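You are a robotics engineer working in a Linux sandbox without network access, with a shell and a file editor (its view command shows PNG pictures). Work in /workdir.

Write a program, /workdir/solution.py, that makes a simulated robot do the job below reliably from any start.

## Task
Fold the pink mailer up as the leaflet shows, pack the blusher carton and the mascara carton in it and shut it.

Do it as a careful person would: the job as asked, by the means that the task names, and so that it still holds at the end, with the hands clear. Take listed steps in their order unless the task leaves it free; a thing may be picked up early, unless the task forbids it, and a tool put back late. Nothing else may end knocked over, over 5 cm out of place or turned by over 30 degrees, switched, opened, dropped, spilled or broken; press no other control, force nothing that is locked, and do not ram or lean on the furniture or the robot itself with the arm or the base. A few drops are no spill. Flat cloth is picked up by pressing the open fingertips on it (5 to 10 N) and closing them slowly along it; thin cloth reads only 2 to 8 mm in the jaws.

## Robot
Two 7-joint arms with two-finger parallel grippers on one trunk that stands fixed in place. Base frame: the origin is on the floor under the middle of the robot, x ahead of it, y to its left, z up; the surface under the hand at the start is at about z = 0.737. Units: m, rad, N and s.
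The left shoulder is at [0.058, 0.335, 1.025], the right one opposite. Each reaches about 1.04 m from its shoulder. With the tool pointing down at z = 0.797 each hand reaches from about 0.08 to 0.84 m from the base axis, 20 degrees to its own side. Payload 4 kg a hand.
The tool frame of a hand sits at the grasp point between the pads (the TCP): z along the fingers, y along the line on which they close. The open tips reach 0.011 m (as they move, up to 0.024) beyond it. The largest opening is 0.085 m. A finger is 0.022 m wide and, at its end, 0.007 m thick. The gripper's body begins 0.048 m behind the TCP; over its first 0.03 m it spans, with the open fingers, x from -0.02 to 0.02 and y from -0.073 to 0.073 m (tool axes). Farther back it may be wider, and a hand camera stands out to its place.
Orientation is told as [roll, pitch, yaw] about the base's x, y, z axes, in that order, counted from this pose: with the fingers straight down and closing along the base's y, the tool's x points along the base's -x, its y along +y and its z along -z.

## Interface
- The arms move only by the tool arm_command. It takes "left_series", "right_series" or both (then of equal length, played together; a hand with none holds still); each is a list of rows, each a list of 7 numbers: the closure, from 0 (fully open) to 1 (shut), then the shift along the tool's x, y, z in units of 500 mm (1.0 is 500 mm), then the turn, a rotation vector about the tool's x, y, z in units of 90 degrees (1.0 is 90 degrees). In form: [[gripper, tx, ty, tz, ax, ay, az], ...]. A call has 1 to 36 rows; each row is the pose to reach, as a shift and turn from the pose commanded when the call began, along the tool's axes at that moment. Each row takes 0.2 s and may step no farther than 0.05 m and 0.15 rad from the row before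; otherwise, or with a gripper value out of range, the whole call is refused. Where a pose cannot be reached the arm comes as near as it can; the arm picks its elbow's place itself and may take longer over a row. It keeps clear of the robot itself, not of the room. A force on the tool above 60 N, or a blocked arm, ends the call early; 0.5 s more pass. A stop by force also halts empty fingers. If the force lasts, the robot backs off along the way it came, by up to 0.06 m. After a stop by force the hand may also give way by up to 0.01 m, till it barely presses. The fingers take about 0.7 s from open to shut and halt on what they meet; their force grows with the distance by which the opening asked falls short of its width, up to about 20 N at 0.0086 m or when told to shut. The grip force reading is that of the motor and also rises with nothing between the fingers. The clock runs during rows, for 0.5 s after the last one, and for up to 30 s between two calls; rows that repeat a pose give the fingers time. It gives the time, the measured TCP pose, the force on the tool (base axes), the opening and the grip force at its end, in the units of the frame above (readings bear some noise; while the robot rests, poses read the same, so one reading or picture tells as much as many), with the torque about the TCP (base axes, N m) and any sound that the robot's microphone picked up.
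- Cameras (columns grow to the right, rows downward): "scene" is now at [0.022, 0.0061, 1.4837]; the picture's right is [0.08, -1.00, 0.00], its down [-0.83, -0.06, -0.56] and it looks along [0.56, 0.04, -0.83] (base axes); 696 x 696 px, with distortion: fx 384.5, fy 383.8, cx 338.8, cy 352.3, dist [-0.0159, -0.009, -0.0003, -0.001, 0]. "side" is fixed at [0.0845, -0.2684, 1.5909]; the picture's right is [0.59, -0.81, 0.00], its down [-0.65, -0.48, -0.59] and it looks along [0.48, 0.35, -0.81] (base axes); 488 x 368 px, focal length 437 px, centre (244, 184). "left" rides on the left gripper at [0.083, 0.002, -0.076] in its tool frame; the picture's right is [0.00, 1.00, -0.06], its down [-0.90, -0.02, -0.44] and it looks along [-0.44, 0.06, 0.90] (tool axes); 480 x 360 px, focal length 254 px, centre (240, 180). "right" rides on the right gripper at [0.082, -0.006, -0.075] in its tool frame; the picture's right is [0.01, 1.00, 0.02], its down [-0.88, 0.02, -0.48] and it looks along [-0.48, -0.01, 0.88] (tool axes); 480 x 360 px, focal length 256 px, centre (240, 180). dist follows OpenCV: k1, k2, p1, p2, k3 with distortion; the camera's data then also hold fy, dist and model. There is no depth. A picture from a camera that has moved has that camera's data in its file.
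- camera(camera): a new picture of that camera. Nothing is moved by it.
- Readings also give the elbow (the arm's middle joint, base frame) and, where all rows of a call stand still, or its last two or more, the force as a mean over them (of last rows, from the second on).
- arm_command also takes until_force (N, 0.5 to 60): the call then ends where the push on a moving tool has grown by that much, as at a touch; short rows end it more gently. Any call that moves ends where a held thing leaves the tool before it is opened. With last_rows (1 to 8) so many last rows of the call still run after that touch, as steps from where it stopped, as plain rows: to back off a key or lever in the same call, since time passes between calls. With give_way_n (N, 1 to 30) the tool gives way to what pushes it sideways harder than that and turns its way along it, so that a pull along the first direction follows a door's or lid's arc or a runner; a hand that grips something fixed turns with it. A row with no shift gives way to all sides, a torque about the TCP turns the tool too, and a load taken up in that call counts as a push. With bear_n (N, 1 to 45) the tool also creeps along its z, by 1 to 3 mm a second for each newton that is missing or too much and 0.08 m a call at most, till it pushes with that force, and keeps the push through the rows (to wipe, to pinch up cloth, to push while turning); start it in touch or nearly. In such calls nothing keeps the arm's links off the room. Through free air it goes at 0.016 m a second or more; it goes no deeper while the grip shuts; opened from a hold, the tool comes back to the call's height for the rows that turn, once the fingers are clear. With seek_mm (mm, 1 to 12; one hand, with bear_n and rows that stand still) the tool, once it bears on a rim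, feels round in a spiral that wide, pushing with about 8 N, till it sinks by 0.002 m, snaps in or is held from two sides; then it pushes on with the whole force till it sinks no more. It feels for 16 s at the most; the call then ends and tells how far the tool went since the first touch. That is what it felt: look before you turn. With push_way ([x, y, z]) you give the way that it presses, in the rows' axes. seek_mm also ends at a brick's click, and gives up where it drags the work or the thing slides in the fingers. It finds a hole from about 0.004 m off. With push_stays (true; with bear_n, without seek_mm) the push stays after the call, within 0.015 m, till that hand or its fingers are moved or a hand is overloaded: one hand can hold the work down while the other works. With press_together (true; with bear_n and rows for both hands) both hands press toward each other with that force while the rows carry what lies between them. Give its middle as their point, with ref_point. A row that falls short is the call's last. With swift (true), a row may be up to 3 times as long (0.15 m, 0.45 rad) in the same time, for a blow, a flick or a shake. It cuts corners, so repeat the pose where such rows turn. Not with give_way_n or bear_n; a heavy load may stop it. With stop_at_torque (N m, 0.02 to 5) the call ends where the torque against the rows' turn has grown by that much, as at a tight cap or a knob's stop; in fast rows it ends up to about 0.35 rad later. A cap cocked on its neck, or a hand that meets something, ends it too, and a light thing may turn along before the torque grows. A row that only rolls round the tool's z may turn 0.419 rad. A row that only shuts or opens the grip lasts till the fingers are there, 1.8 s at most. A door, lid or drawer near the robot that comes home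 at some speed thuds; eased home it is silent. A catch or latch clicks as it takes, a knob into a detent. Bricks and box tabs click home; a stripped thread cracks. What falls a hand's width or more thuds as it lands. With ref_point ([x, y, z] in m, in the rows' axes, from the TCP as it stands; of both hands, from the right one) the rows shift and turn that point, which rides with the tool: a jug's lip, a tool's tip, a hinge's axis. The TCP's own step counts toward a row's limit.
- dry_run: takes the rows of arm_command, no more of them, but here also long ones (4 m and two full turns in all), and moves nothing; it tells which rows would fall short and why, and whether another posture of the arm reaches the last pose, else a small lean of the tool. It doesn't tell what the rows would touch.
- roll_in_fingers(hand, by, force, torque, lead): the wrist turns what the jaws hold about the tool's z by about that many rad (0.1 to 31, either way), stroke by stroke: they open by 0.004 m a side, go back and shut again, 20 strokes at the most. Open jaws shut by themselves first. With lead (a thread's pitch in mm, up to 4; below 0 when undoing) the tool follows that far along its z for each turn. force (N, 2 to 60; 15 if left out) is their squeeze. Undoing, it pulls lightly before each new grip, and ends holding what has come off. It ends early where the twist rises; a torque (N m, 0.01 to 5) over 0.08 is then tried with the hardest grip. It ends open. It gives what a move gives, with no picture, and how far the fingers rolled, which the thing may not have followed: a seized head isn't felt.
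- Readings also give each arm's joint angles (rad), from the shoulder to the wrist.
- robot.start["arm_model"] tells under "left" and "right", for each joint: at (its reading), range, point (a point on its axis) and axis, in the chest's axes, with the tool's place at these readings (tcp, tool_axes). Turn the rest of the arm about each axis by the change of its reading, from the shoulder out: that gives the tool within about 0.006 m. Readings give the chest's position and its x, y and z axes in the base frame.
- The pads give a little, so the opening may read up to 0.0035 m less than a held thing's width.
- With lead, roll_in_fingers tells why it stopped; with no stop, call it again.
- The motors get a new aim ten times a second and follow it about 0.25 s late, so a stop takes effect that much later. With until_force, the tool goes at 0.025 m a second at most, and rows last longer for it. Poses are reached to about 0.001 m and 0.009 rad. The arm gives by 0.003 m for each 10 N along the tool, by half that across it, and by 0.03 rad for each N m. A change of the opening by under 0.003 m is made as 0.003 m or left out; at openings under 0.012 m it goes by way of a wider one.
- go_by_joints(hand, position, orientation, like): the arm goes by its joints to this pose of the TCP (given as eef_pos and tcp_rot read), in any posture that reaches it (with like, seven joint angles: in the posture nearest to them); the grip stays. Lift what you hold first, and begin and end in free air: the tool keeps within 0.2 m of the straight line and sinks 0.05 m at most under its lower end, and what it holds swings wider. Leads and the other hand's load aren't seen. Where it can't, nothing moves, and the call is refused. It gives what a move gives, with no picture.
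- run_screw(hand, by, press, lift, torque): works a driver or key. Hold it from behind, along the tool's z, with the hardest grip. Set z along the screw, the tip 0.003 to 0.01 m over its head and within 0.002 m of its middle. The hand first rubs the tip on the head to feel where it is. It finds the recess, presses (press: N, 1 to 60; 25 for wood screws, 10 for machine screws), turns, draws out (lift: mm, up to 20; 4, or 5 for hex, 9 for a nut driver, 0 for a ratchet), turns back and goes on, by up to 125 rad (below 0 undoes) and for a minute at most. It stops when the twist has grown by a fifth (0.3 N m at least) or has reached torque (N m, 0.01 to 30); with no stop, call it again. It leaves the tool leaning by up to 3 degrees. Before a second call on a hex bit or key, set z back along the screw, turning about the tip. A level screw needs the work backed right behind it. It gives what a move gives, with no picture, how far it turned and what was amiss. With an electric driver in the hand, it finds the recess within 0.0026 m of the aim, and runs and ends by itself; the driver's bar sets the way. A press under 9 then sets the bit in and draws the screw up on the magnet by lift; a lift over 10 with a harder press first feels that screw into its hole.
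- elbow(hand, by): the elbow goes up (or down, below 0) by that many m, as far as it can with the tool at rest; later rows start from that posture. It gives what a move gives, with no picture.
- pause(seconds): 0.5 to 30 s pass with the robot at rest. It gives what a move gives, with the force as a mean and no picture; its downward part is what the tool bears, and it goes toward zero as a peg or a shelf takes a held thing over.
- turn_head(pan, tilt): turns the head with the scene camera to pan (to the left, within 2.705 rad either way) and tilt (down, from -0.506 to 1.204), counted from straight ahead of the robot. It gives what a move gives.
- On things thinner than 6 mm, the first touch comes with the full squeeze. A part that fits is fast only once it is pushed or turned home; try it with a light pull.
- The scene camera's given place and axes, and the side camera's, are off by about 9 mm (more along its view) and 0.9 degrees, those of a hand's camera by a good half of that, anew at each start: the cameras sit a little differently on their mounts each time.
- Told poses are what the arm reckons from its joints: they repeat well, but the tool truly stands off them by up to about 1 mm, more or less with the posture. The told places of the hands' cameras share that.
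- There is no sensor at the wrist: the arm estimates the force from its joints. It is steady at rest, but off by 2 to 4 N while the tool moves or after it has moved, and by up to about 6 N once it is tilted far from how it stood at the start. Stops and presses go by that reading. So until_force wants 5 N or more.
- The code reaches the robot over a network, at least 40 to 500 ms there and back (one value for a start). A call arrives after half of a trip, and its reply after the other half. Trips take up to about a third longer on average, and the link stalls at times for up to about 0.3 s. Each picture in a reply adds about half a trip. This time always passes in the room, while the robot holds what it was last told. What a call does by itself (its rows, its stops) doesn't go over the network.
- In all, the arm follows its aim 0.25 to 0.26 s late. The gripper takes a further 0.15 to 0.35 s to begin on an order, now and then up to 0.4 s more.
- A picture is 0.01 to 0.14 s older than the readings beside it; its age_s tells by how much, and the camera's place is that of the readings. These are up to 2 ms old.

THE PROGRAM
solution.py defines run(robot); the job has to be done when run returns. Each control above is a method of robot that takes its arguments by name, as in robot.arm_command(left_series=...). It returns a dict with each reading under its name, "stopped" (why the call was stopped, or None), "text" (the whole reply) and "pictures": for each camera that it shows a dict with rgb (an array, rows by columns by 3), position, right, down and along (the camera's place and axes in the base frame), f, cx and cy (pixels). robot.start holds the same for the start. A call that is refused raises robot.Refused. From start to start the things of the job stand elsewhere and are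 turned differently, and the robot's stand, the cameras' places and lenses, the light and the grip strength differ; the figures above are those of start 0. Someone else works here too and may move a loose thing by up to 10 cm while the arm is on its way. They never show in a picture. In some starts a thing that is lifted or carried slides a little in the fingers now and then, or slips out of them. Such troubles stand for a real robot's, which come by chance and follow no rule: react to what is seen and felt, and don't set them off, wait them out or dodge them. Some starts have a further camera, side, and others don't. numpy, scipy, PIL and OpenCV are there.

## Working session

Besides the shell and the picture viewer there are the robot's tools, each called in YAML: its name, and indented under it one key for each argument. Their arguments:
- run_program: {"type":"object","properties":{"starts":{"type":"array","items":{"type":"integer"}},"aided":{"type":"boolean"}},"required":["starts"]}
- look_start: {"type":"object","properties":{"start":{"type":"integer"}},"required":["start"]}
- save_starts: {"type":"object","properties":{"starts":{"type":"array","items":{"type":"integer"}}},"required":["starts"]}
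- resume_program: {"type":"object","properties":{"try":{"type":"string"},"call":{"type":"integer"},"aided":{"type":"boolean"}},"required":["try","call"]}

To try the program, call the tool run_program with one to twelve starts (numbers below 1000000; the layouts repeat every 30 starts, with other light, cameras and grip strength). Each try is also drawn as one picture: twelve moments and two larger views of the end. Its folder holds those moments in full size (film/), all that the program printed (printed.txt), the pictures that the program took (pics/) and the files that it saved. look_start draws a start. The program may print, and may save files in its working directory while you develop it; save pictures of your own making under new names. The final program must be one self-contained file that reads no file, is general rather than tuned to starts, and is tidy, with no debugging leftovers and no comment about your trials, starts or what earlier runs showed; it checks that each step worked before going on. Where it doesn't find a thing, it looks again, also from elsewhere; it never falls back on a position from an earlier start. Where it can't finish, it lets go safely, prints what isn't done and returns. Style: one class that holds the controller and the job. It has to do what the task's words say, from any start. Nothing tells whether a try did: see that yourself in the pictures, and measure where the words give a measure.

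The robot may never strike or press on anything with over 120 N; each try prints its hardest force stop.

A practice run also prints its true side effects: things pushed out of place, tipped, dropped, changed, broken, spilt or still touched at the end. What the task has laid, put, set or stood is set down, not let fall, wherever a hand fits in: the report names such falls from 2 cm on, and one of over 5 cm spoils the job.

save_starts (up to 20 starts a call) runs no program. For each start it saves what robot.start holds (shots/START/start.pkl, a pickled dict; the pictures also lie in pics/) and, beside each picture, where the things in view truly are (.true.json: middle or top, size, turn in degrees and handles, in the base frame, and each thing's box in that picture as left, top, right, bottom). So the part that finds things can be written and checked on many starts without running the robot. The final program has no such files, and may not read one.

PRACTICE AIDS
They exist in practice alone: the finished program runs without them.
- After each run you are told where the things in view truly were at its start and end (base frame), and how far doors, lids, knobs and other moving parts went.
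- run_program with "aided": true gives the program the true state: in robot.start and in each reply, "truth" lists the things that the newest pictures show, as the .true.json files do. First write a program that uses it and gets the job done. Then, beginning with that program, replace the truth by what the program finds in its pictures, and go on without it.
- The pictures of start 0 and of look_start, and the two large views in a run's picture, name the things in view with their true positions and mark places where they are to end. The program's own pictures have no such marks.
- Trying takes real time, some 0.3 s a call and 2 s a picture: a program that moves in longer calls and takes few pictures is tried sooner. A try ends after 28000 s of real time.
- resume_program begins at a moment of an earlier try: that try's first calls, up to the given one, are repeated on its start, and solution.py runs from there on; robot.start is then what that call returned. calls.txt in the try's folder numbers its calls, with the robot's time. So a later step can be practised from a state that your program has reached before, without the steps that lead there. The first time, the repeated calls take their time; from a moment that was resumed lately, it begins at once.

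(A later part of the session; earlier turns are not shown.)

View /workdir/v/a.png

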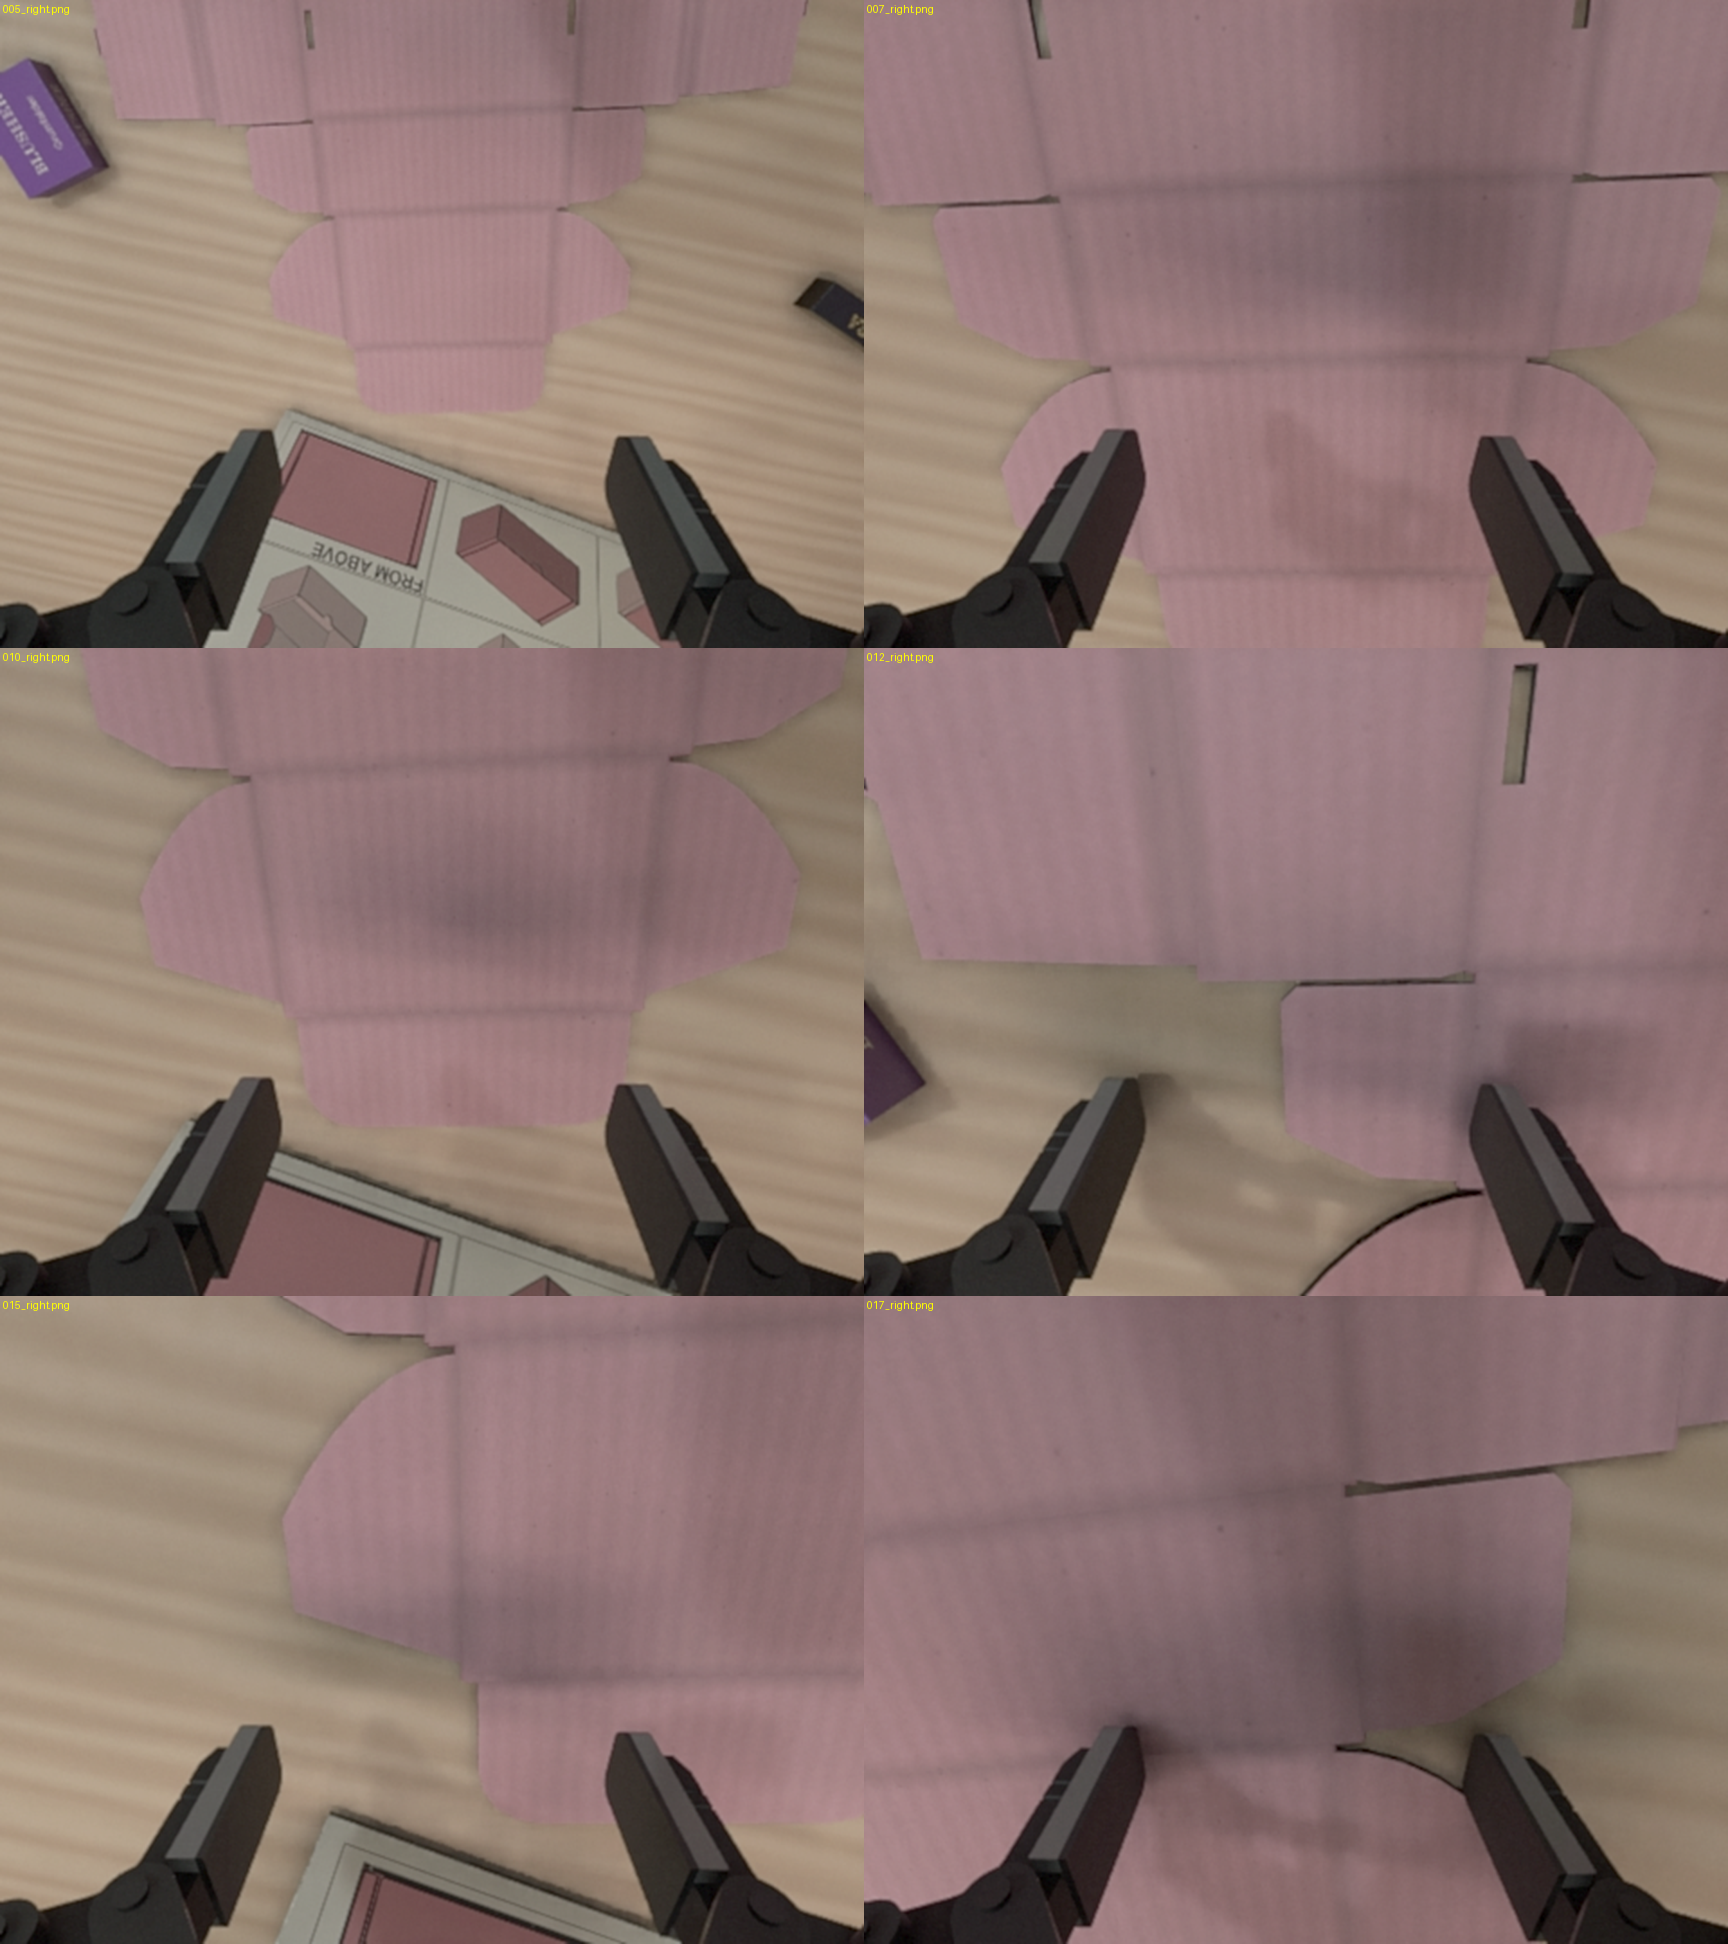

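View /workdir/v/b.png

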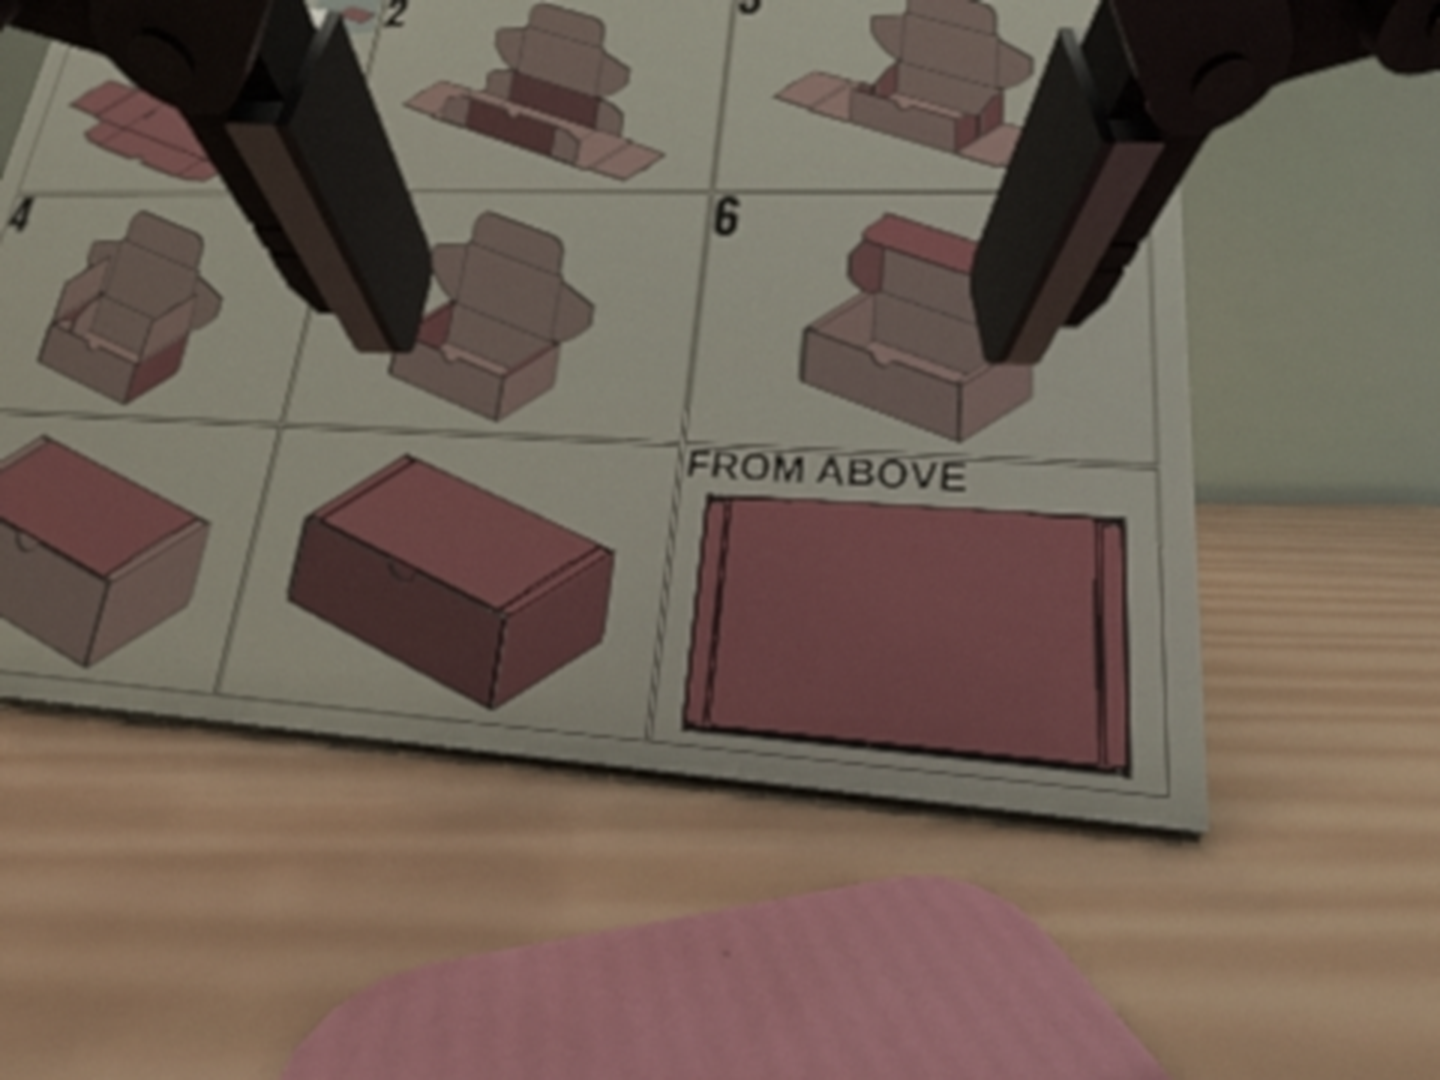

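```bash
cd /workdir; cat > dev/base.py <<'E'
import numpy as np, pickle, json
from scipy.spatial.transform import Rotation as Rot
R0 = np.diag([-1.0, 1.0, -1.0])
HANDS = ('left', 'right')
def rz(d): return Rot.from_euler('z', d, degrees=True).as_matrix()
def ry(d): return Rot.from_euler('y', d, degrees=True).as_matrix()
def rx(d): return Rot.from_euler('x', d, degrees=True).as_matrix()
def V(*a): return np.array(a, float)
def sind(a): return np.sin(np.radians(a))
def cosd(a): return np.cos(np.radians(a))
np.set_printoptions(precision=1, suppress=True, linewidth=200)
SHORT = {'front wall':'F','back wall':'B','lid':'LID','tuck flap':'T','left lid wing':'lW','right lid wing':'rW','left front ear':'lFE','right front ear':'rFE','left back ear':'lBE','right back ear':'rBE','left outer wall':'lO','left wall top':'lT','left inner wall':'lI','right outer wall':'rO','right wall top':'rT','right inner wall':'rI'}
def reach(gap):
    """mm by which the tips stand beyond the TCP."""
    return 11 + np.sqrt(57.5**2 - (gap / 2 - 5.5)**2) - 44.0

class Base:
    """Poses: (tip position in mm in the work frame, rotation in the work frame, gap in mm)."""
    def __init__(self, robot):
        self.robot = robot
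        self.r = robot.start
        self.truth = {}
        self.cmd = {}
        self.gap = {}
        self.n = 0
        self.log = []
        self.O = np.zeros(3); self.M = np.eye(3)
        self.take(robot.start); self.n = 0
        if 'left_eef_pos' not in self.r: self.call('pause', seconds=0.5)
        for h in HANDS:
            self.sync(h)
            self.gap[h] = float(np.clip(self.r[h + '_gripper_width'] * 1000, 0, 85))
            if self.gap[h] < 4: self.gap[h] = 0.0
    def call(self, name, **k):
        return self.take(getattr(self.robot, name)(**k))
    def take(self, r):
        self.n += 1
        if 'left_eef_pos' in r: self.r = r
        self.fresh = set()
        for t in r.get('truth') or []:
            self.truth[t['name']] = t; self.fresh.add(t['name'])
        self.log.append({k: v for k, v in r.items() if k != 'pictures'})
        return r
    def save(self):
        pickle.dump(self.log, open('log.pkl', 'wb'))
    def frame_truth(self, z=None):
        m = self.truth['pink mailer']
        self.O = V(m['centre'][0], m['centre'][1], m['foot_top_z'][0]) * 1000
        if z is not None: self.O[2] = z
        self.M = rz(m['yaw'] + 90)
    def tcp(self, h):
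        return V(*self.r[h + '_eef_pos']) * 1000, Rot.from_euler('xyz', self.r[h + '_tcp_rot']).as_matrix() @ R0
    def sync(self, *hs):
        for h in hs: self.cmd[h] = self.tcp(h)
    def local(self, p, R, gap):
        return self.M.T @ (p + R[:, 2] * reach(gap) - self.O), self.M.T @ R, gap
    def at(self, h): return self.local(*self.tcp(h), self.r[h + '_gripper_width'] * 1000)
    def aim(self, h): return self.local(*self.cmd[h], self.gap[h])
    def force(self, h): return self.M.T @ V(*self.r[h + '_force'])
    def go(self, step=30, turn=7, dry=False, opts={}, **paths):
        paths = {h: ([w] if isinstance(w, tuple) else list(w)) for h, w in paths.items()}
        K = max(len(w) for w in paths.values())
        rows = {h: [] for h in paths}
        last = {h: self.aim(h) for h in paths}
        for k in range(K):
            nxt = {h: w[min(k, len(w) - 1)] for h, w in paths.items()}
            n = 1
            for h in paths:
                a = Rot.from_matrix(last[h][1].T @ nxt[h][1]).magnitude()
                d = np.linalg.norm(V(*nxt[h][0]) - last[h][0])
                n = max(n, int(np.ceil(d / step - 1e-6)), int(np.ceil(np.degrees(a) / turn - 1e-6)), int(np.ceil(abs(nxt[h][2] - last[h][2]) / 20)))
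            for h in paths:
                p0, Ra, g0 = last[h]; p1, Rb, g1 = nxt[h]; p1 = V(*p1)
                w = Rot.from_matrix(Ra.T @ Rb).as_rotvec()
                for i in range(1, n + 1):
                    s = i / n
                    R = self.M @ Ra @ Rot.from_rotvec(w * s).as_matrix(); g = g0 + (g1 - g0) * s
                    rows[h].append((self.O + self.M @ (p0 + (p1 - p0) * s) - R[:, 2] * reach(g), R, g))
                last[h] = (p1, Rb, g1)
        N = len(next(iter(rows.values())))
        for i in range(0, N, 36):
            a = {}
            for h in paths:
                p0, Ra = self.cmd[h]
                a[h + '_series'] = [[float(np.clip(1 - g / 85, 0, 1))] + [float(x) for x in np.r_[Ra.T @ (p - p0) / 500, Rot.from_matrix(Ra.T @ R).as_rotvec() / (np.pi / 2)]] for p, R, g in rows[h][i:i + 36]]
            if dry:
                return self.call('dry_run', **a)
            r = self.call('arm_command', **a, **opts)
            for h in paths:
                p, R, g = rows[h][min(i + 35, N - 1)]
                self.cmd[h] = (p, R); self.gap[h] = g
            extra = [l for l in r['text'].split('\n') if not l.startswith(('t:', 'left_', 'right_', 'chest', 'head', 'left joints', 'right joints'))]
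            if extra: print('   !', self.n, extra)
            if r['stopped']:
                self.sync(*paths)
                return r
        return r
    def state(self):
        s = ' '.join(f"{v}={self.truth['pink mailer ' + k]['now']:.1f}" for k, v in SHORT.items() if 'pink mailer ' + k in self.fresh and abs(self.truth['pink mailer ' + k]['now']) > 0.4)
        if 'pink mailer' in self.fresh:
            m = self.truth['pink mailer']
            s += f" | box {self.M.T @ (V(*m['centre']) * 1000 - self.O)} y{m['yaw'] + 90 - np.degrees(np.arctan2(self.M[1, 0], self.M[0, 0])):.0f} t{m['tilt']}"
        return s
    def say(self, tag='', hands=HANDS):
        print(f'#{self.n} {tag}', *[f"{h[0].upper()}{self.at(h)[0]} f{self.force(h)}" for h in hands], self.state())
    def pic(self, *cams):
        for c in cams:
            try: r = self.call('camera', camera=c)
            except self.robot.Refused: return None
        return r['pictures'][c]

def run(robot):
    b = Base(robot)
    try: main(b)
    finally: b.save()
E
cat > dev/e2.py <<'E'
def main(b):
    b.frame_truth()
    b.go(left=((0,330,250), R0, 0), right=((20,0,200), ry(20)@R0, 85))
    b.sync(*HANDS); b.say(); b.pic('right')
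    for p in [(130,0,130),(-10,0,110),(0,-120,70),(130,-70,70),(0,100,70)]:
        b.go(right=(p, ry(15)@R0, 85)); b.say(str(p),['right']); b.pic('right')
    b.go(right=((0,-40,30), R0, 0)); b.sync('right'); b.say()
    b.pic('scene')
    for p in [(0,-40),(-135,-40)]:
        b.go(right=((*p,10), R0, 0)); b.sync('right'); b.say('',['right'])
        r=b.go(step=2,opts=dict(until_force=6),right=((*p,-10), R0, 0)); b.say('',['right']); print(r['stopped'])
        b.call('pause',seconds=0.5); b.say('',['right'])
        b.go(right=((*p,8), R0, 0)); b.say('up8',['right']); b.sync('right')
        for z in np.arange(5,-3,-1):
            b.go(right=[((*p,z), R0, 0)]*3); b.say(f'z{z}',['right'])
            if b.force('right')[2]>15: break
        b.go(right=((*p,10), R0, 0))
E
cat dev/base.py dev/e2.py > solution.py
```

```text
(no output)
```

run_program:
  starts: [7]
  aided: true

```text
start 7: the program ran to its end; ended at 48 s after 40 calls; force stops 0; side effects: none; picture: runs/003_start7/film.png
truly, at the start (base frame, m): pink mailer middle [0.413, 0.0, 0.733], turned -85.0 degrees; blusher carton middle [0.576, -0.409, 0.74], turned -77.0 degrees; pink mailer inside top [0.417, 0.0, 0.734], turned -85.0 degrees; mascara carton middle [0.556, 0.193, 0.74], turned 144.0 degrees; pink mailer left back ear middle [0.485, 0.114, 0.733], turned to 0.0 degrees (shut 90.0, open 0.0); pink mailer left lid wing middle [0.568, 0.114, 0.733], turned to 0.0 degrees (shut 90.0, open 0.0); pink mailer left wall top middle [0.399, 0.154, 0.733], turned to -0.0 degrees (shut 90.0, open 0.0); pink mailer right inner wall middle [0.429, -0.188, 0.733], turned to -0.0 degrees (shut 90.0, open 0.0); pink mailer left inner wall middle [0.396, 0.188, 0.733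], turned to -0.0 degrees (shut 90.0, open 0.0); pink mailer left outer wall middle [0.402, 0.12, 0.733], turned to -0.0 degrees (shut 90.0, open 0.0); pink mailer right wall top middle [0.426, -0.154, 0.733], turned to -0.0 degrees (shut 90.0, open 0.0); pink mailer back wall middle [0.496, 0.007, 0.733], turned to -0.0 degrees (shut 90.0, open 0.0); pink mailer lid middle [0.577, 0.014, 0.733], turned to -0.0 degrees (shut 90.0, open 0.0); pink mailer right outer wall middle [0.423, -0.12, 0.733], turned to -0.0 degrees (shut 90.0, open 0.0); pink mailer right back ear middle [0.504, -0.1, 0.733], turned to 0.0 degrees (shut 90.0, open 0.0); pink mailer tuck flap middle [0.654, 0.021, 0.733], turned to -0.0 degrees (shut 90.0, open 0.0)
truly, at the end (base frame, m): pink mailer middle [0.413, 0.0, 0.733], turned -85.0 degrees; blusher carton middle [0.576, -0.409, 0.74], turned -77.0 degrees; pink mailer inside top [0.417, 0.0, 0.734], turned -85.0 degrees; mascara carton middle [0.556, 0.193, 0.74], turned 144.0 degrees; pink mailer front wall middle [0.33, -0.007, 0.733], turned to 0.0 degrees (shut 90.0, open 0.0); pink mailer right front ear middle [0.341, -0.114, 0.733], turned to 0.0 degrees (shut 90.0, open 0.0); pink mailer left front ear middle [0.322, 0.1, 0.733], turned to 0.0 degrees (shut 90.0, open 0.0); pink mailer right outer wall middle [0.423, -0.12, 0.733], turned to 0.0 degrees (shut 90.0, open 0.0); pink mailer right wall top middle [0.426, -0.154, 0.733], turned to -0.0 degrees (shut 90.0, open 0.0); pink mailer right inner wall middle [0.429, -0.188, 0.733], turned to -0.0 degrees (shut 90.0, open 0.0); pink mailer left outer wall middle [0.402, 0.12, 0.733], turned to 0.0 degrees (shut 90.0, open 0.0); pink mailer back wall middle [0.495, 0.007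, 0.733], turned to -0.0 degrees (shut 90.0, open 0.0); pink mailer right back ear middle [0.503, -0.1, 0.733], turned to 0.0 degrees (shut 90.0, open 0.0); pink mailer left wall top middle [0.399, 0.154, 0.733], turned to -0.0 degrees (shut 90.0, open 0.0); pink mailer left back ear middle [0.484, 0.114, 0.733], turned to 0.0 degrees (shut 90.0, open 0.0); pink mailer left inner wall middle [0.396, 0.188, 0.733], turned to -0.0 degrees (shut 90.0, open 0.0)
truly, parts that move: pink mailer left back ear turns from 90 (shut) to 0 (open) degrees: 0 at the start, 0 to 0 on the way, 0 at the end; pink mailer left lid wing turns from 90 (shut) to 0 (open) degrees: 0 at the start, 0 to 0 on the way, 0 at the end; pink mailer left wall top turns from 90 (shut) to 0 (open) degrees: -0 at the start, -0 to -0 on the way, -0 at the end; pink mailer right inner wall turns from 90 (shut) to 0 (open) degrees: -0 at the start, -0 to -0 on the way, -0 at the end; pink mailer left inner wall turns from 90 (shut) to 0 (open) degrees: -0 at the start, -0 to -0 on the way, -0 at the end; pink mailer left outer wall turns from 90 (shut) to 0 (open) degrees: -0 at the start, -0 to -0 on the way, 0 at the end; pink mailer right wall top turns from 90 (shut) to 0 (open) degrees: -0 at the start, -0 to -0 on the way, -0 at the end; pink mailer back wall turns from 90 (shut) to 0 (open) degrees: -0 at the start, -0 to -0 on the way, -0 at the end
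 0. 2.] y0 t0
#13  L[ -0.7 329.5 250.3] f[-0.7 -0.   0.1] R[ -0.7 -39.4  29.1] f[-1.3 -0.4 -1.2]  | box [0. 0. 2.] y0 t0
#15  R[  0. -40.  10.] f[-1.5  0.4  0.2]  | box [0. 0. 2.] y0 t0
   ! 16 ["stopped in row 6 (right hand): the force on the tool changed by as much as was asked; the commanded pose now lies on the row's line, as far along as the tool got"]
#16  R[ -0.3 -39.5   3.2] f[-1.4 -1.7  0.9]  | box [0. 0. 2.] y0 t0
stopped in row 6 (right hand): the force on the tool changed by as much as was asked; the commanded pose now lies on the row's line, as far along as the tool got
#17  R[ -0.1 -39.6   3.2] f[-1.1 -1.4  0.6]  | box [0. 0. 2.] y0 t0
#18 up8 R[  0.4 -40.    7.6] f[-1.9 -1.4 -0.7]  | box [0. 0. 2.] y0 t0
#19 z5 R[ -0.2 -39.9   5.2] f[-0.8 -1.2 -0.8]  | box [0. 0. 2.] y0 t0
#20 z4 R[ -0.1 -40.    4.4] f[-1.2 -0.6 -0.1]  | box [0. 0. 2.] y0 t0
#21 z3 R[ -0.1 -40.2   3.5] f[-1.5 -1.2 -0.4]  | box [0. 0. 2.] y0 t0
#22 z2 R[  0.3 -40.1   3.2] f[-0.8 -1.1  1.3]  | box [0. 0. 2.] y0 t0
#23 z1 R[ -0.  -40.2   3.1] f[-1.7 -1.9  4.2]  | box [0. 0. 2.] y0 t0
#24 z0 R[ -0.  -40.2   3.1] f[-2.1 -2.4  6.6]  | box [0. 0. 2.] y0 t0
#25 z-1 R[ -0.  -40.2   3. ] f[-2.5 -2.6  8.7]  | box [0. 0. 2.] y0 t0
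#26 z-2 R[ -0.  -40.2   3. ] f[-2.9 -3.1 10.7]  | box [0. 0. 2.] y0 t0
#28  R[-134.8  -40.1    9.6] f[-0.  -1.6  0.7]  | box [0. 0. 2.] y0 t0
   ! 29 ["stopped in row 7 (right hand): the force on the tool changed by as much as was asked; the commanded pose now lies on the row's line, as far along as the tool got"]
#29  R[-135.6  -39.2    0.2] f[-2.3 -1.1  3.8]  | box [0. 0. 2.] y0 t0
stopped in row 7 (right hand): the force on the tool changed by as much as was asked; the commanded pose now lies on the row's line, as far along as the tool got
#30  R[-135.4  -39.4    0.2] f[-2.2 -1.1  3.3]  | box [0. 0. 2.] y0 t0
#31 up8 R[-134.6  -40.7    7.5] f[-2.6 -1.1 -1. ]  | box [0. 0. 2.] y0 t0
#32 z5 R[-134.8  -40.     5.1] f[-0.9  1.3 -0.7]  | box [0. 0. 2.] y0 t0
#33 z4 R[-134.9  -39.9    5. ] f[-1.1  1.3 -0.5]  | box [0. 0. 2.] y0 t0
#34 z3 R[-135.1  -39.7    2.8] f[-1.9  0.7  0.7]  | box [0. 0. 2.] y0 t0
#35 z2 R[-135.   -39.7    2.9] f[-1.9  0.8  0.5]  | box [0. 0. 2.] y0 t0
#36 z1 R[-134.8  -39.9    1.9] f[-2.1  1.5  0.7]  | box [0. 0. 2.] y0 t0
#37 z0 R[-134.7  -39.6    0.6] f[-1.6  0.6  0.4]  | box [0. 0. 2.] y0 t0
#38 z-1 R[-135.   -39.5    0.1] f[-1.8  0.6  4.5]  | box [0. 0. 2.] y0 t0
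#39 z-2 R[-135.   -39.5    0.1] f[-1.9 -0.   7.1]  | box [0. 0. 2.] y0 t0
```

```bash
cd /workdir; d=$(ls -d runs/* | tail -1); cat $d/printed.txt; ls $d $d/pics
```

```text
#1  L[ -0.5 329.4 250.4] f[-0.6 -0.   0. ] R[ 20.7  -0.  200.8] f[-0.8 -0.7  0.2]  | box [0. 0. 2.] y0 t0
#3 (130, 0, 130) R[129.    0.1 129.8] f[-0.7 -1.1 -0.8]  | box [0. 0. 2.] y0 t0
#5 (-10, 0, 110) R[-10.    0.6 108.9] f[-0.7 -2.7  0.7]  | box [0. 0. 2.] y0 t0
#7 (0, -120, 70) R[  -0.8 -118.9   69.3] f[-1.6  0.2  0. ]  | box [0. 0. 2.] y0 t0
#9 (130, -70, 70) R[129.  -68.5  68.8] f[-1.5 -1.8 -1.5]  | box [0. 0. 2.] y0 t0
#11 (0, 100, 70) R[ -0.4 100.3  69.6] f[-0.4 -1.3 -0.9]  | box [0. 0. 2.] y0 t0
#13  L[ -0.7 329.5 250.3] f[-0.7 -0.   0.1] R[ -0.7 -39.4  29.1] f[-1.3 -0.4 -1.2]  | box [0. 0. 2.] y0 t0
#15  R[  0. -40.  10.] f[-1.5  0.4  0.2]  | box [0. 0. 2.] y0 t0
   ! 16 ["stopped in row 6 (right hand): the force on the tool changed by as much as was asked; the commanded pose now lies on the row's line, as far along as the tool got"]
#16  R[ -0.3 -39.5   3.2] f[-1.4 -1.7  0.9]  | box [0. 0. 2.] y0 t0
stopped in row 6 (right hand): the force on the tool changed by as much as was asked; the commanded pose now lies on the row's line, as far along as the tool got
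#17  R[ -0.1 -39.6   3.2] f[-1.1 -1.4  0.6]  | box [0. 0. 2.] y0 t0
#18 up8 R[  0.4 -40.    7.6] f[-1.9 -1.4 -0.7]  | box [0. 0. 2.] y0 t0
#19 z5 R[ -0.2 -39.9   5.2] f[-0.8 -1.2 -0.8]  | box [0. 0. 2.] y0 t0
#20 z4 R[ -0.1 -40.    4.4] f[-1.2 -0.6 -0.1]  | box [0. 0. 2.] y0 t0
#21 z3 R[ -0.1 -40.2   3.5] f[-1.5 -1.2 -0.4]  | box [0. 0. 2.] y0 t0
#22 z2 R[  0.3 -40.1   3.2] f[-0.8 -1.1  1.3]  | box [0. 0. 2.] y0 t0
#23 z1 R[ -0.  -40.2   3.1] f[-1.7 -1.9  4.2]  | box [0. 0. 2.] y0 t0
#24 z0 R[ -0.  -40.2   3.1] f[-2.1 -2.4  6.6]  | box [0. 0. 2.] y0 t0
#25 z-1 R[ -0.  -40.2   3. ] f[-2.5 -2.6  8.7]  | box [0. 0. 2.] y0 t0
#26 z-2 R[ -0.  -40.2   3. ] f[-2.9 -3.1 10.7]  | box [0. 0. 2.] y0 t0
#28  R[-134.8  -40.1    9.6] f[-0.  -1.6  0.7]  | box [0. 0. 2.] y0 t0
   ! 29 ["stopped in row 7 (right hand): the force on the tool changed by as much as was asked; the commanded pose now lies on the row's line, as far along as the tool got"]
#29  R[-135.6  -39.2    0.2] f[-2.3 -1.1  3.8]  | box [0. 0. 2.] y0 t0
stopped in row 7 (right hand): the force on the tool changed by as much as was asked; the commanded pose now lies on the row's line, as far along as the tool got
#30  R[-135.4  -39.4    0.2] f[-2.2 -1.1  3.3]  | box [0. 0. 2.] y0 t0
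#31 up8 R[-134.6  -40.7    7.5] f[-2.6 -1.1 -1. ]  | box [0. 0. 2.] y0 t0
#32 z5 R[-134.8  -40.     5.1] f[-0.9  1.3 -0.7]  | box [0. 0. 2.] y0 t0
#33 z4 R[-134.9  -39.9    5. ] f[-1.1  1.3 -0.5]  | box [0. 0. 2.] y0 t0
#34 z3 R[-135.1  -39.7    2.8] f[-1.9  0.7  0.7]  | box [0. 0. 2.] y0 t0
#35 z2 R[-135.   -39.7    2.9] f[-1.9  0.8  0.5]  | box [0. 0. 2.] y0 t0
#36 z1 R[-134.8  -39.9    1.9] f[-2.1  1.5  0.7]  | box [0. 0. 2.] y0 t0
#37 z0 R[-134.7  -39.6    0.6] f[-1.6  0.6  0.4]  | box [0. 0. 2.] y0 t0
#38 z-1 R[-135.   -39.5    0.1] f[-1.8  0.6  4.5]  | box [0. 0. 2.] y0 t0
#39 z-2 R[-135.   -39.5    0.1] f[-1.9 -0.   7.1]  | box [0. 0. 2.] y0 t0
runs/003_start7:
calls.txt
film
film.png
log.pkl
pics
printed.txt
solution.py

runs/003_start7/pics:
000_left.json
000_left.png
000_right.json
000_right.png
000_scene.json
000_scene.png
000_side.json
000_side.png
002_right.json
002_right.png
005_right.json
005_right.png
007_right.json
007_right.png
009_right.json
009_right.png
012_right.json
012_right.png
014_right.json
014_right.png
016_scene.json
016_scene.png
```

```bash
cd /workdir; cat > dev/util.py <<'E'
import numpy as np, json, cv2, pickle, glob
from PIL import Image
def load(path):
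    c=json.load(open(path.replace('.png','.json')))
    c={k:(np.array(v) if isinstance(v,list) else v) for k,v in c.items()}
    c['rgb']=np.array(Image.open(path).convert('RGB')); return c
def project(c,P):
    d=np.asarray(P)-c['position']; z=d@c['along']; x=d@c['right']/z; y=d@c['down']/z
    if 'dist' in c:
        k1,k2,p1,p2,k3=c['dist']; r=x*x+y*y; s=1+k1*r+k2*r*r+k3*r**3
        x,y=x*s+2*p1*x*y+p2*(r+2*x*x), y*s+p1*(r+2*y*y)+2*p2*x*y
    return np.stack([c['cx']+c['f']*x, c['cy']+c.get('fy',c['f'])*y],-1)
E
cat > /tmp/a.py <<'E'
import sys; sys.path.insert(0,'dev')
from util import *
from base import *
O=V(413.2,0,731);M=rz(5.0)
S=5
u=np.arange(280,-125,-1/S); v=np.arange(10,-230,-1/S)
U,W=np.meshgrid(u,v,indexing='ij')
P=(np.stack([U,W,np.full_like(U,3.2)],-1)@M.T+O)/1000
outs=[]
for f in ['002','005','007','009','012']:
    c=load(f'runs/003_start7/pics/{f}_right.png')
    q=(project(c,P)-0.5).astype(np.float32)
    outs.append(cv2.remap(c['rgb'],q[...,0],q[...,1],cv2.INTER_CUBIC))
im=np.where((U>90)[...,None],outs[4],outs[3])
im=np.where((U>205)[...,None],outs[1],im)
im=np.where(((U<-60)|((W>-60)&(U<90)))[...,None],outs[2],im)
im=(255*(im/255.)**0.6).astype(np.uint8).copy()
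for a in range(-120,280,10):
    y=int((280-a)*S)
    for bb in range(0,-230,-10):
        cv2.circle(im,(int((10-bb)*S),y),1,(0,0,255),-1)
    cv2.putText(im,str(a),(0,y),0,0.4,(0,0,0))
for bb in range(0,-230,-10): cv2.putText(im,str(-bb),(int((10-bb)*S),1150),0,0.4,(0,0,0))
Image.fromarray(im).save('v/a.png')
E
python3 /tmp/a.py
```

```text
(no output)
```

View /workdir/v/a.png

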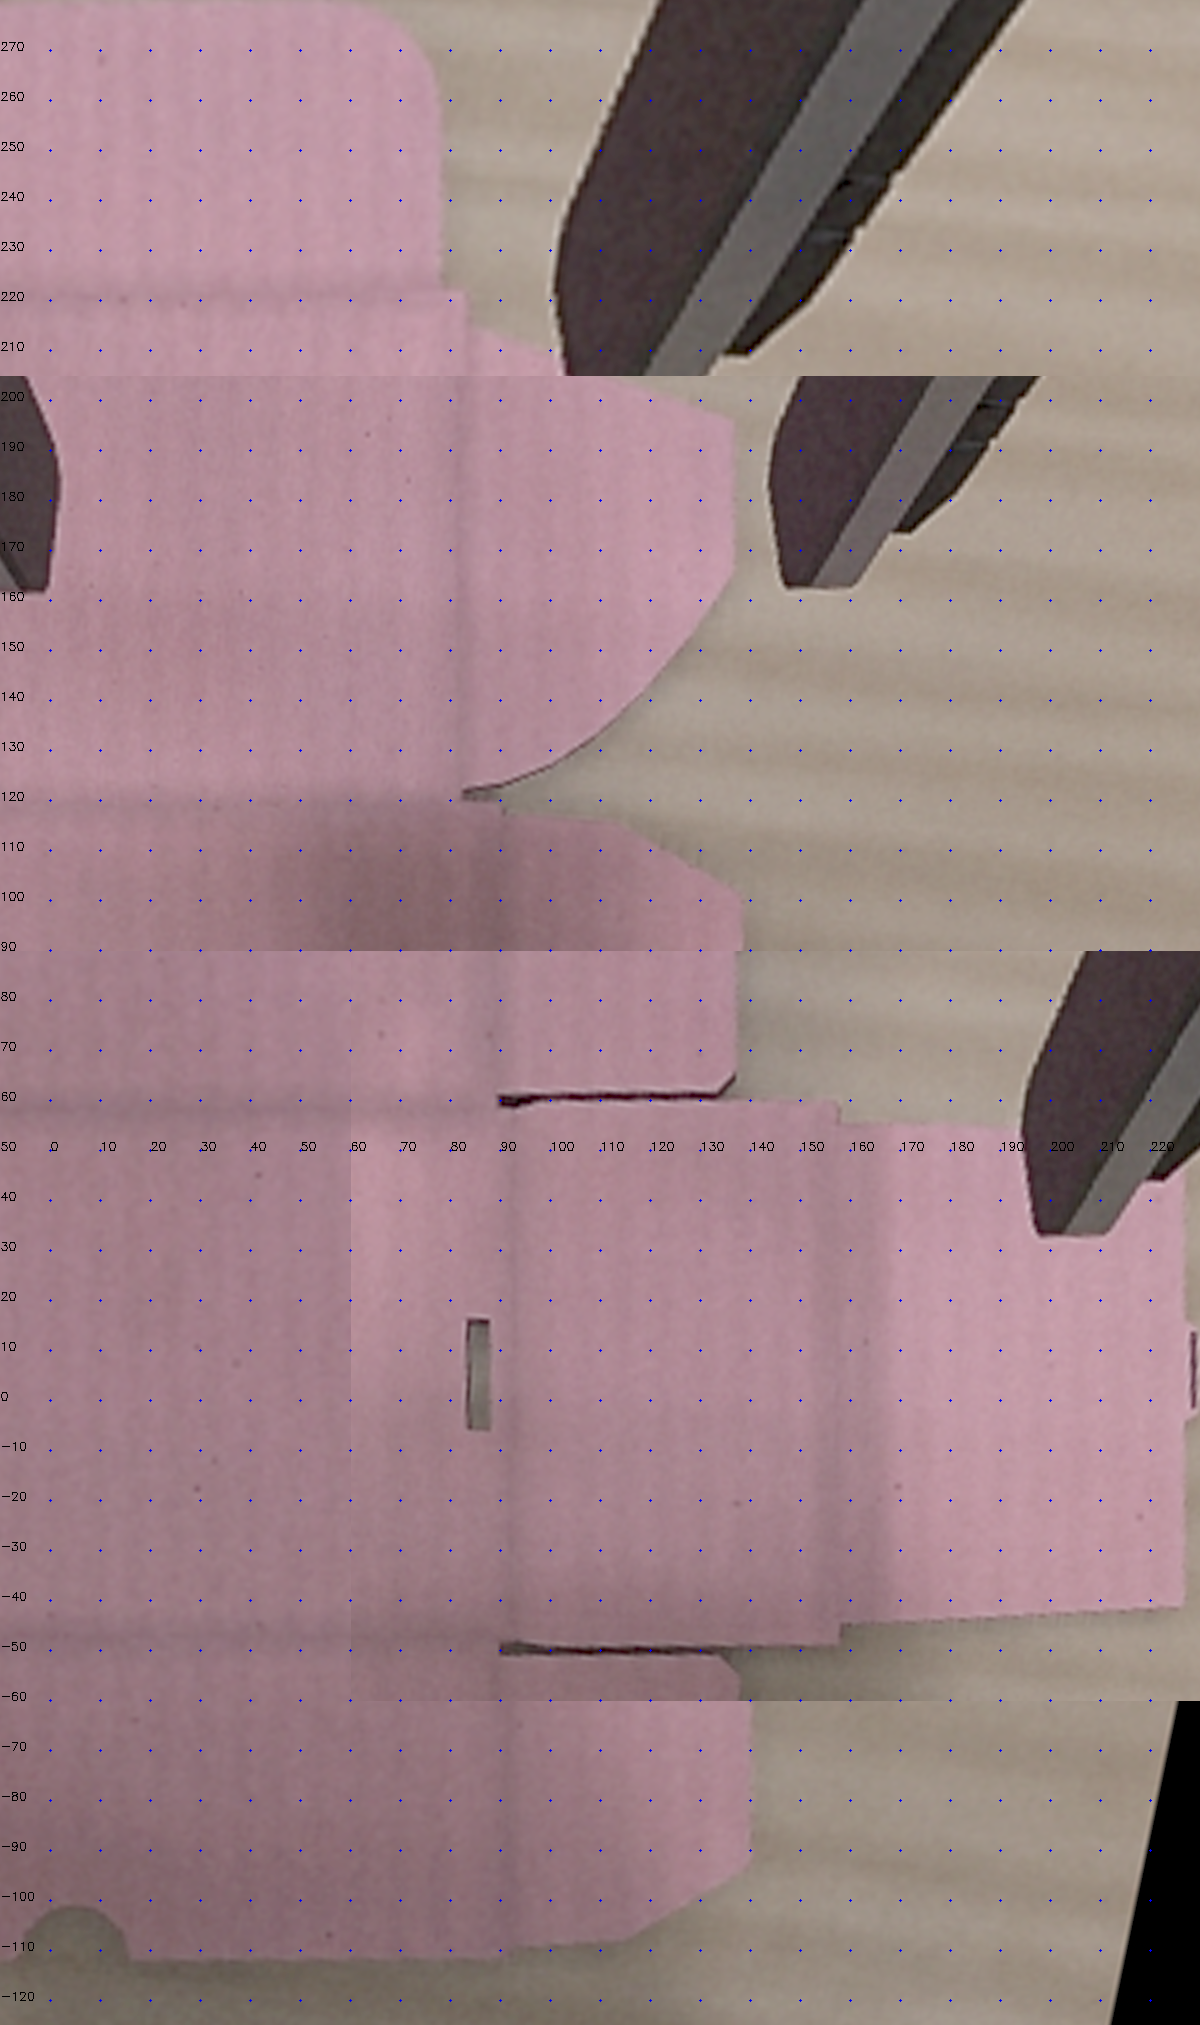

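```bash
cd /workdir; python3 - <<'E'
s=open('dev/base.py').read()
s=s.replace("def reach(gap):","""import builtins
def print(*a):
    with open('log.txt', 'a') as f: builtins.print(*a, file=f)
def reach(gap):""")
open('dev/base.py','w').write(s)
E
cat > dev/e3.py <<'E'
def main(b):
    b.frame_truth()
    L=rx(-30)@rz(-90)@R0; R=rx(10)@R0
    R=R0
    b.go(left=((20,70,60), L, 0), right=((-135,-45,60), R, 0)); b.sync(*HANDS)
    b.go(left=((20,70,20), L, 0), right=((-135,-45,10), R, 0)); b.say()
    b.go(step=4,left=((20,70,3), L, 0), right=((-135,-45,0), R, 0)); b.say()
    for u in (-128,-126,-124,-122):
        b.go(step=2,right=[((u,-45,0), R, 0)]*3); b.say(u,['right'])
    for a in (5,10,20,30,40,50,60,70,80,90):
        r=59.5
        w=1.5+r*sind(a)-1.5
        u=-51.5-r*cosd(a)-11
        if a>40: w=40; u=-51.5-40*cosd(a)/sind(a)-12.5 if a>=90 else -51.5-62*cosd(a)-12.5
        b.go(step=3,right=[((u,-45,w), R, 0)]*3); b.say(a,['right'])
    b.pic('scene','right','side')
    b.go(step=5,right=[((-130,-45,40), R, 0)]*3); b.say('rel',['right'])
    for i in range(3):
        b.call('pause',seconds=5); b.say('wait',[])
    b.pic('scene','right','side')
E
cat dev/base.py dev/e3.py > solution.py
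cat > last.sh <<'E'
d=$(ls -d runs/* | tail -1); echo $d; cat $d/log.txt; tail -5 $d/printed.txt; ls $d/pics | grep png | grep -v ^000 | tr '\n' ' '
E
```

```text
(no output)
```

run_program:
  starts: [7]
  aided: true

```text
start 7: the program ran to its end; ended at 50 s after 27 calls; force stops 0; side effects: mailer is still touched; picture: runs/004_start7/film.png
truly, at the start (base frame, m): pink mailer middle [0.413, 0.0, 0.733], turned -85.0 degrees; blusher carton middle [0.576, -0.409, 0.74], turned -77.0 degrees; pink mailer inside top [0.417, 0.0, 0.734], turned -85.0 degrees; mascara carton middle [0.556, 0.193, 0.74], turned 144.0 degrees; pink mailer left back ear middle [0.485, 0.114, 0.733], turned to 0.0 degrees (shut 90.0, open 0.0); pink mailer left lid wing middle [0.568, 0.114, 0.733], turned to 0.0 degrees (shut 90.0, open 0.0); pink mailer left wall top middle [0.399, 0.154, 0.733], turned to -0.0 degrees (shut 90.0, open 0.0); pink mailer right inner wall middle [0.429, -0.188, 0.733], turned to -0.0 degrees (shut 90.0, open 0.0); pink mailer left inner wall middle [0.396, 0.188, 0.733], turned to -0.0 degrees (shut 90.0, open 0.0); pink mailer left outer wall middle [0.402, 0.12, 0.733], turned to -0.0 degrees (shut 90.0, open 0.0); pink mailer right wall top middle [0.426, -0.154, 0.733], turned to -0.0 degrees (shut 90.0, open 0.0); pink mailer back wall middle [0.496, 0.007, 0.733], turned to -0.0 degrees (shut 90.0, open 0.0); pink mailer lid middle [0.577, 0.014, 0.733], turned to -0.0 degrees (shut 90.0, open 0.0); pink mailer right outer wall middle [0.423, -0.12, 0.733], turned to -0.0 degrees (shut 90.0, open 0.0); pink mailer right back ear middle [0.504, -0.1, 0.733], turned to 0.0 degrees (shut 90.0, open 0.0);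 pink mailer tuck flap middle [0.654, 0.021, 0.733], turned to -0.0 degrees (shut 90.0, open 0.0)
truly, at the end (base frame, m): pink mailer middle [0.415, -0.001, 0.733], turned -84.0 degrees; blusher carton middle [0.576, -0.409, 0.74], turned -77.0 degrees; pink mailer inside top [0.419, 0.0, 0.734], turned -84.0 degrees; mascara carton middle [0.556, 0.193, 0.74], turned 144.0 degrees; pink mailer left outer wall middle [0.403, 0.118, 0.733], turned to 0.0 degrees (shut 90.0, open 0.0); pink mailer left back ear middle [0.485, 0.115, 0.733], turned to 0.0 degrees (shut 90.0, open 0.0); pink mailer left wall top middle [0.399, 0.153, 0.733], turned to -0.0 degrees (shut 90.0, open 0.0); pink mailer front wall middle [0.333, -0.009, 0.733], turned to 1.3 degrees (shut 90.0, open 0.0); pink mailer right front ear middle [0.345, -0.116, 0.733], turned to -0.0 degrees (shut 90.0, open 0.0); pink mailer left front ear middle [0.323, 0.098, 0.733], turned to 0.0 degrees (shut 90.0, open 0.0); pink mailer back wall middle [0.498, 0.008, 0.733], turned to 0.0 degrees (shut 90.0, open 0.0); pink mailer left inner wall middle [0.395, 0.187, 0.733], turned to -0.0 degrees (shut 90.0, open 0.0); pink mailer left lid wing middle [0.568, 0.116, 0.733], turned to 0.0 degrees (shut 90.0, open 0.0); pink mailer right outer wall middle [0.428, -0.12, 0.733], turned to -0.0 degrees (shut 90.0, open 0.0); pink mailer lid middle [0.579, 0.016, 0.733], turned to -0.0 degrees (shut 90.0, open 0.0); pink mailer right wall top middle [0.431, -0.155, 0.733], turned to 0.0 degrees (shut 90.0, open 0.0)
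truly, parts that move: pink mailer left back ear turns from 90 (shut) to 0 (open) degrees: 0 at the start, 0 to 0 on the way, 0 at the end; pink mailer left lid wing turns from 90 (shut) to 0 (open) degrees: 0 at the start, 0 to 0 on the way, 0 at the end; pink mailer left wall top turns from 90 (shut) to 0 (open) degrees: -0 at the start, -0 to -0 on the way, -0 at the end; pink mailer right inner wall turns from 90 (shut) to 0 (open) degrees: -0 at the start, -0 to -0 on the way, -0 at the end; pink mailer left inner wall turns from 90 (shut) to 0 (open) degrees: -0 at the start, -0 to -0 on the way, -0 at the end; pink mailer left outer wall turns from 90 (shut) to 0 (open) degrees: -0 at the start, -0 to -0 on the way, 0 at the end; pink mailer right wall top turns from 90 (shut) to 0 (open) degrees: -0 at the start, -0 to -0 on the way, 0 at the end; pink mailer back wall turns from 90 (shut) to 0 (open) degrees: -0 at the start, -0 to -0 on the way, 0 at the end
```

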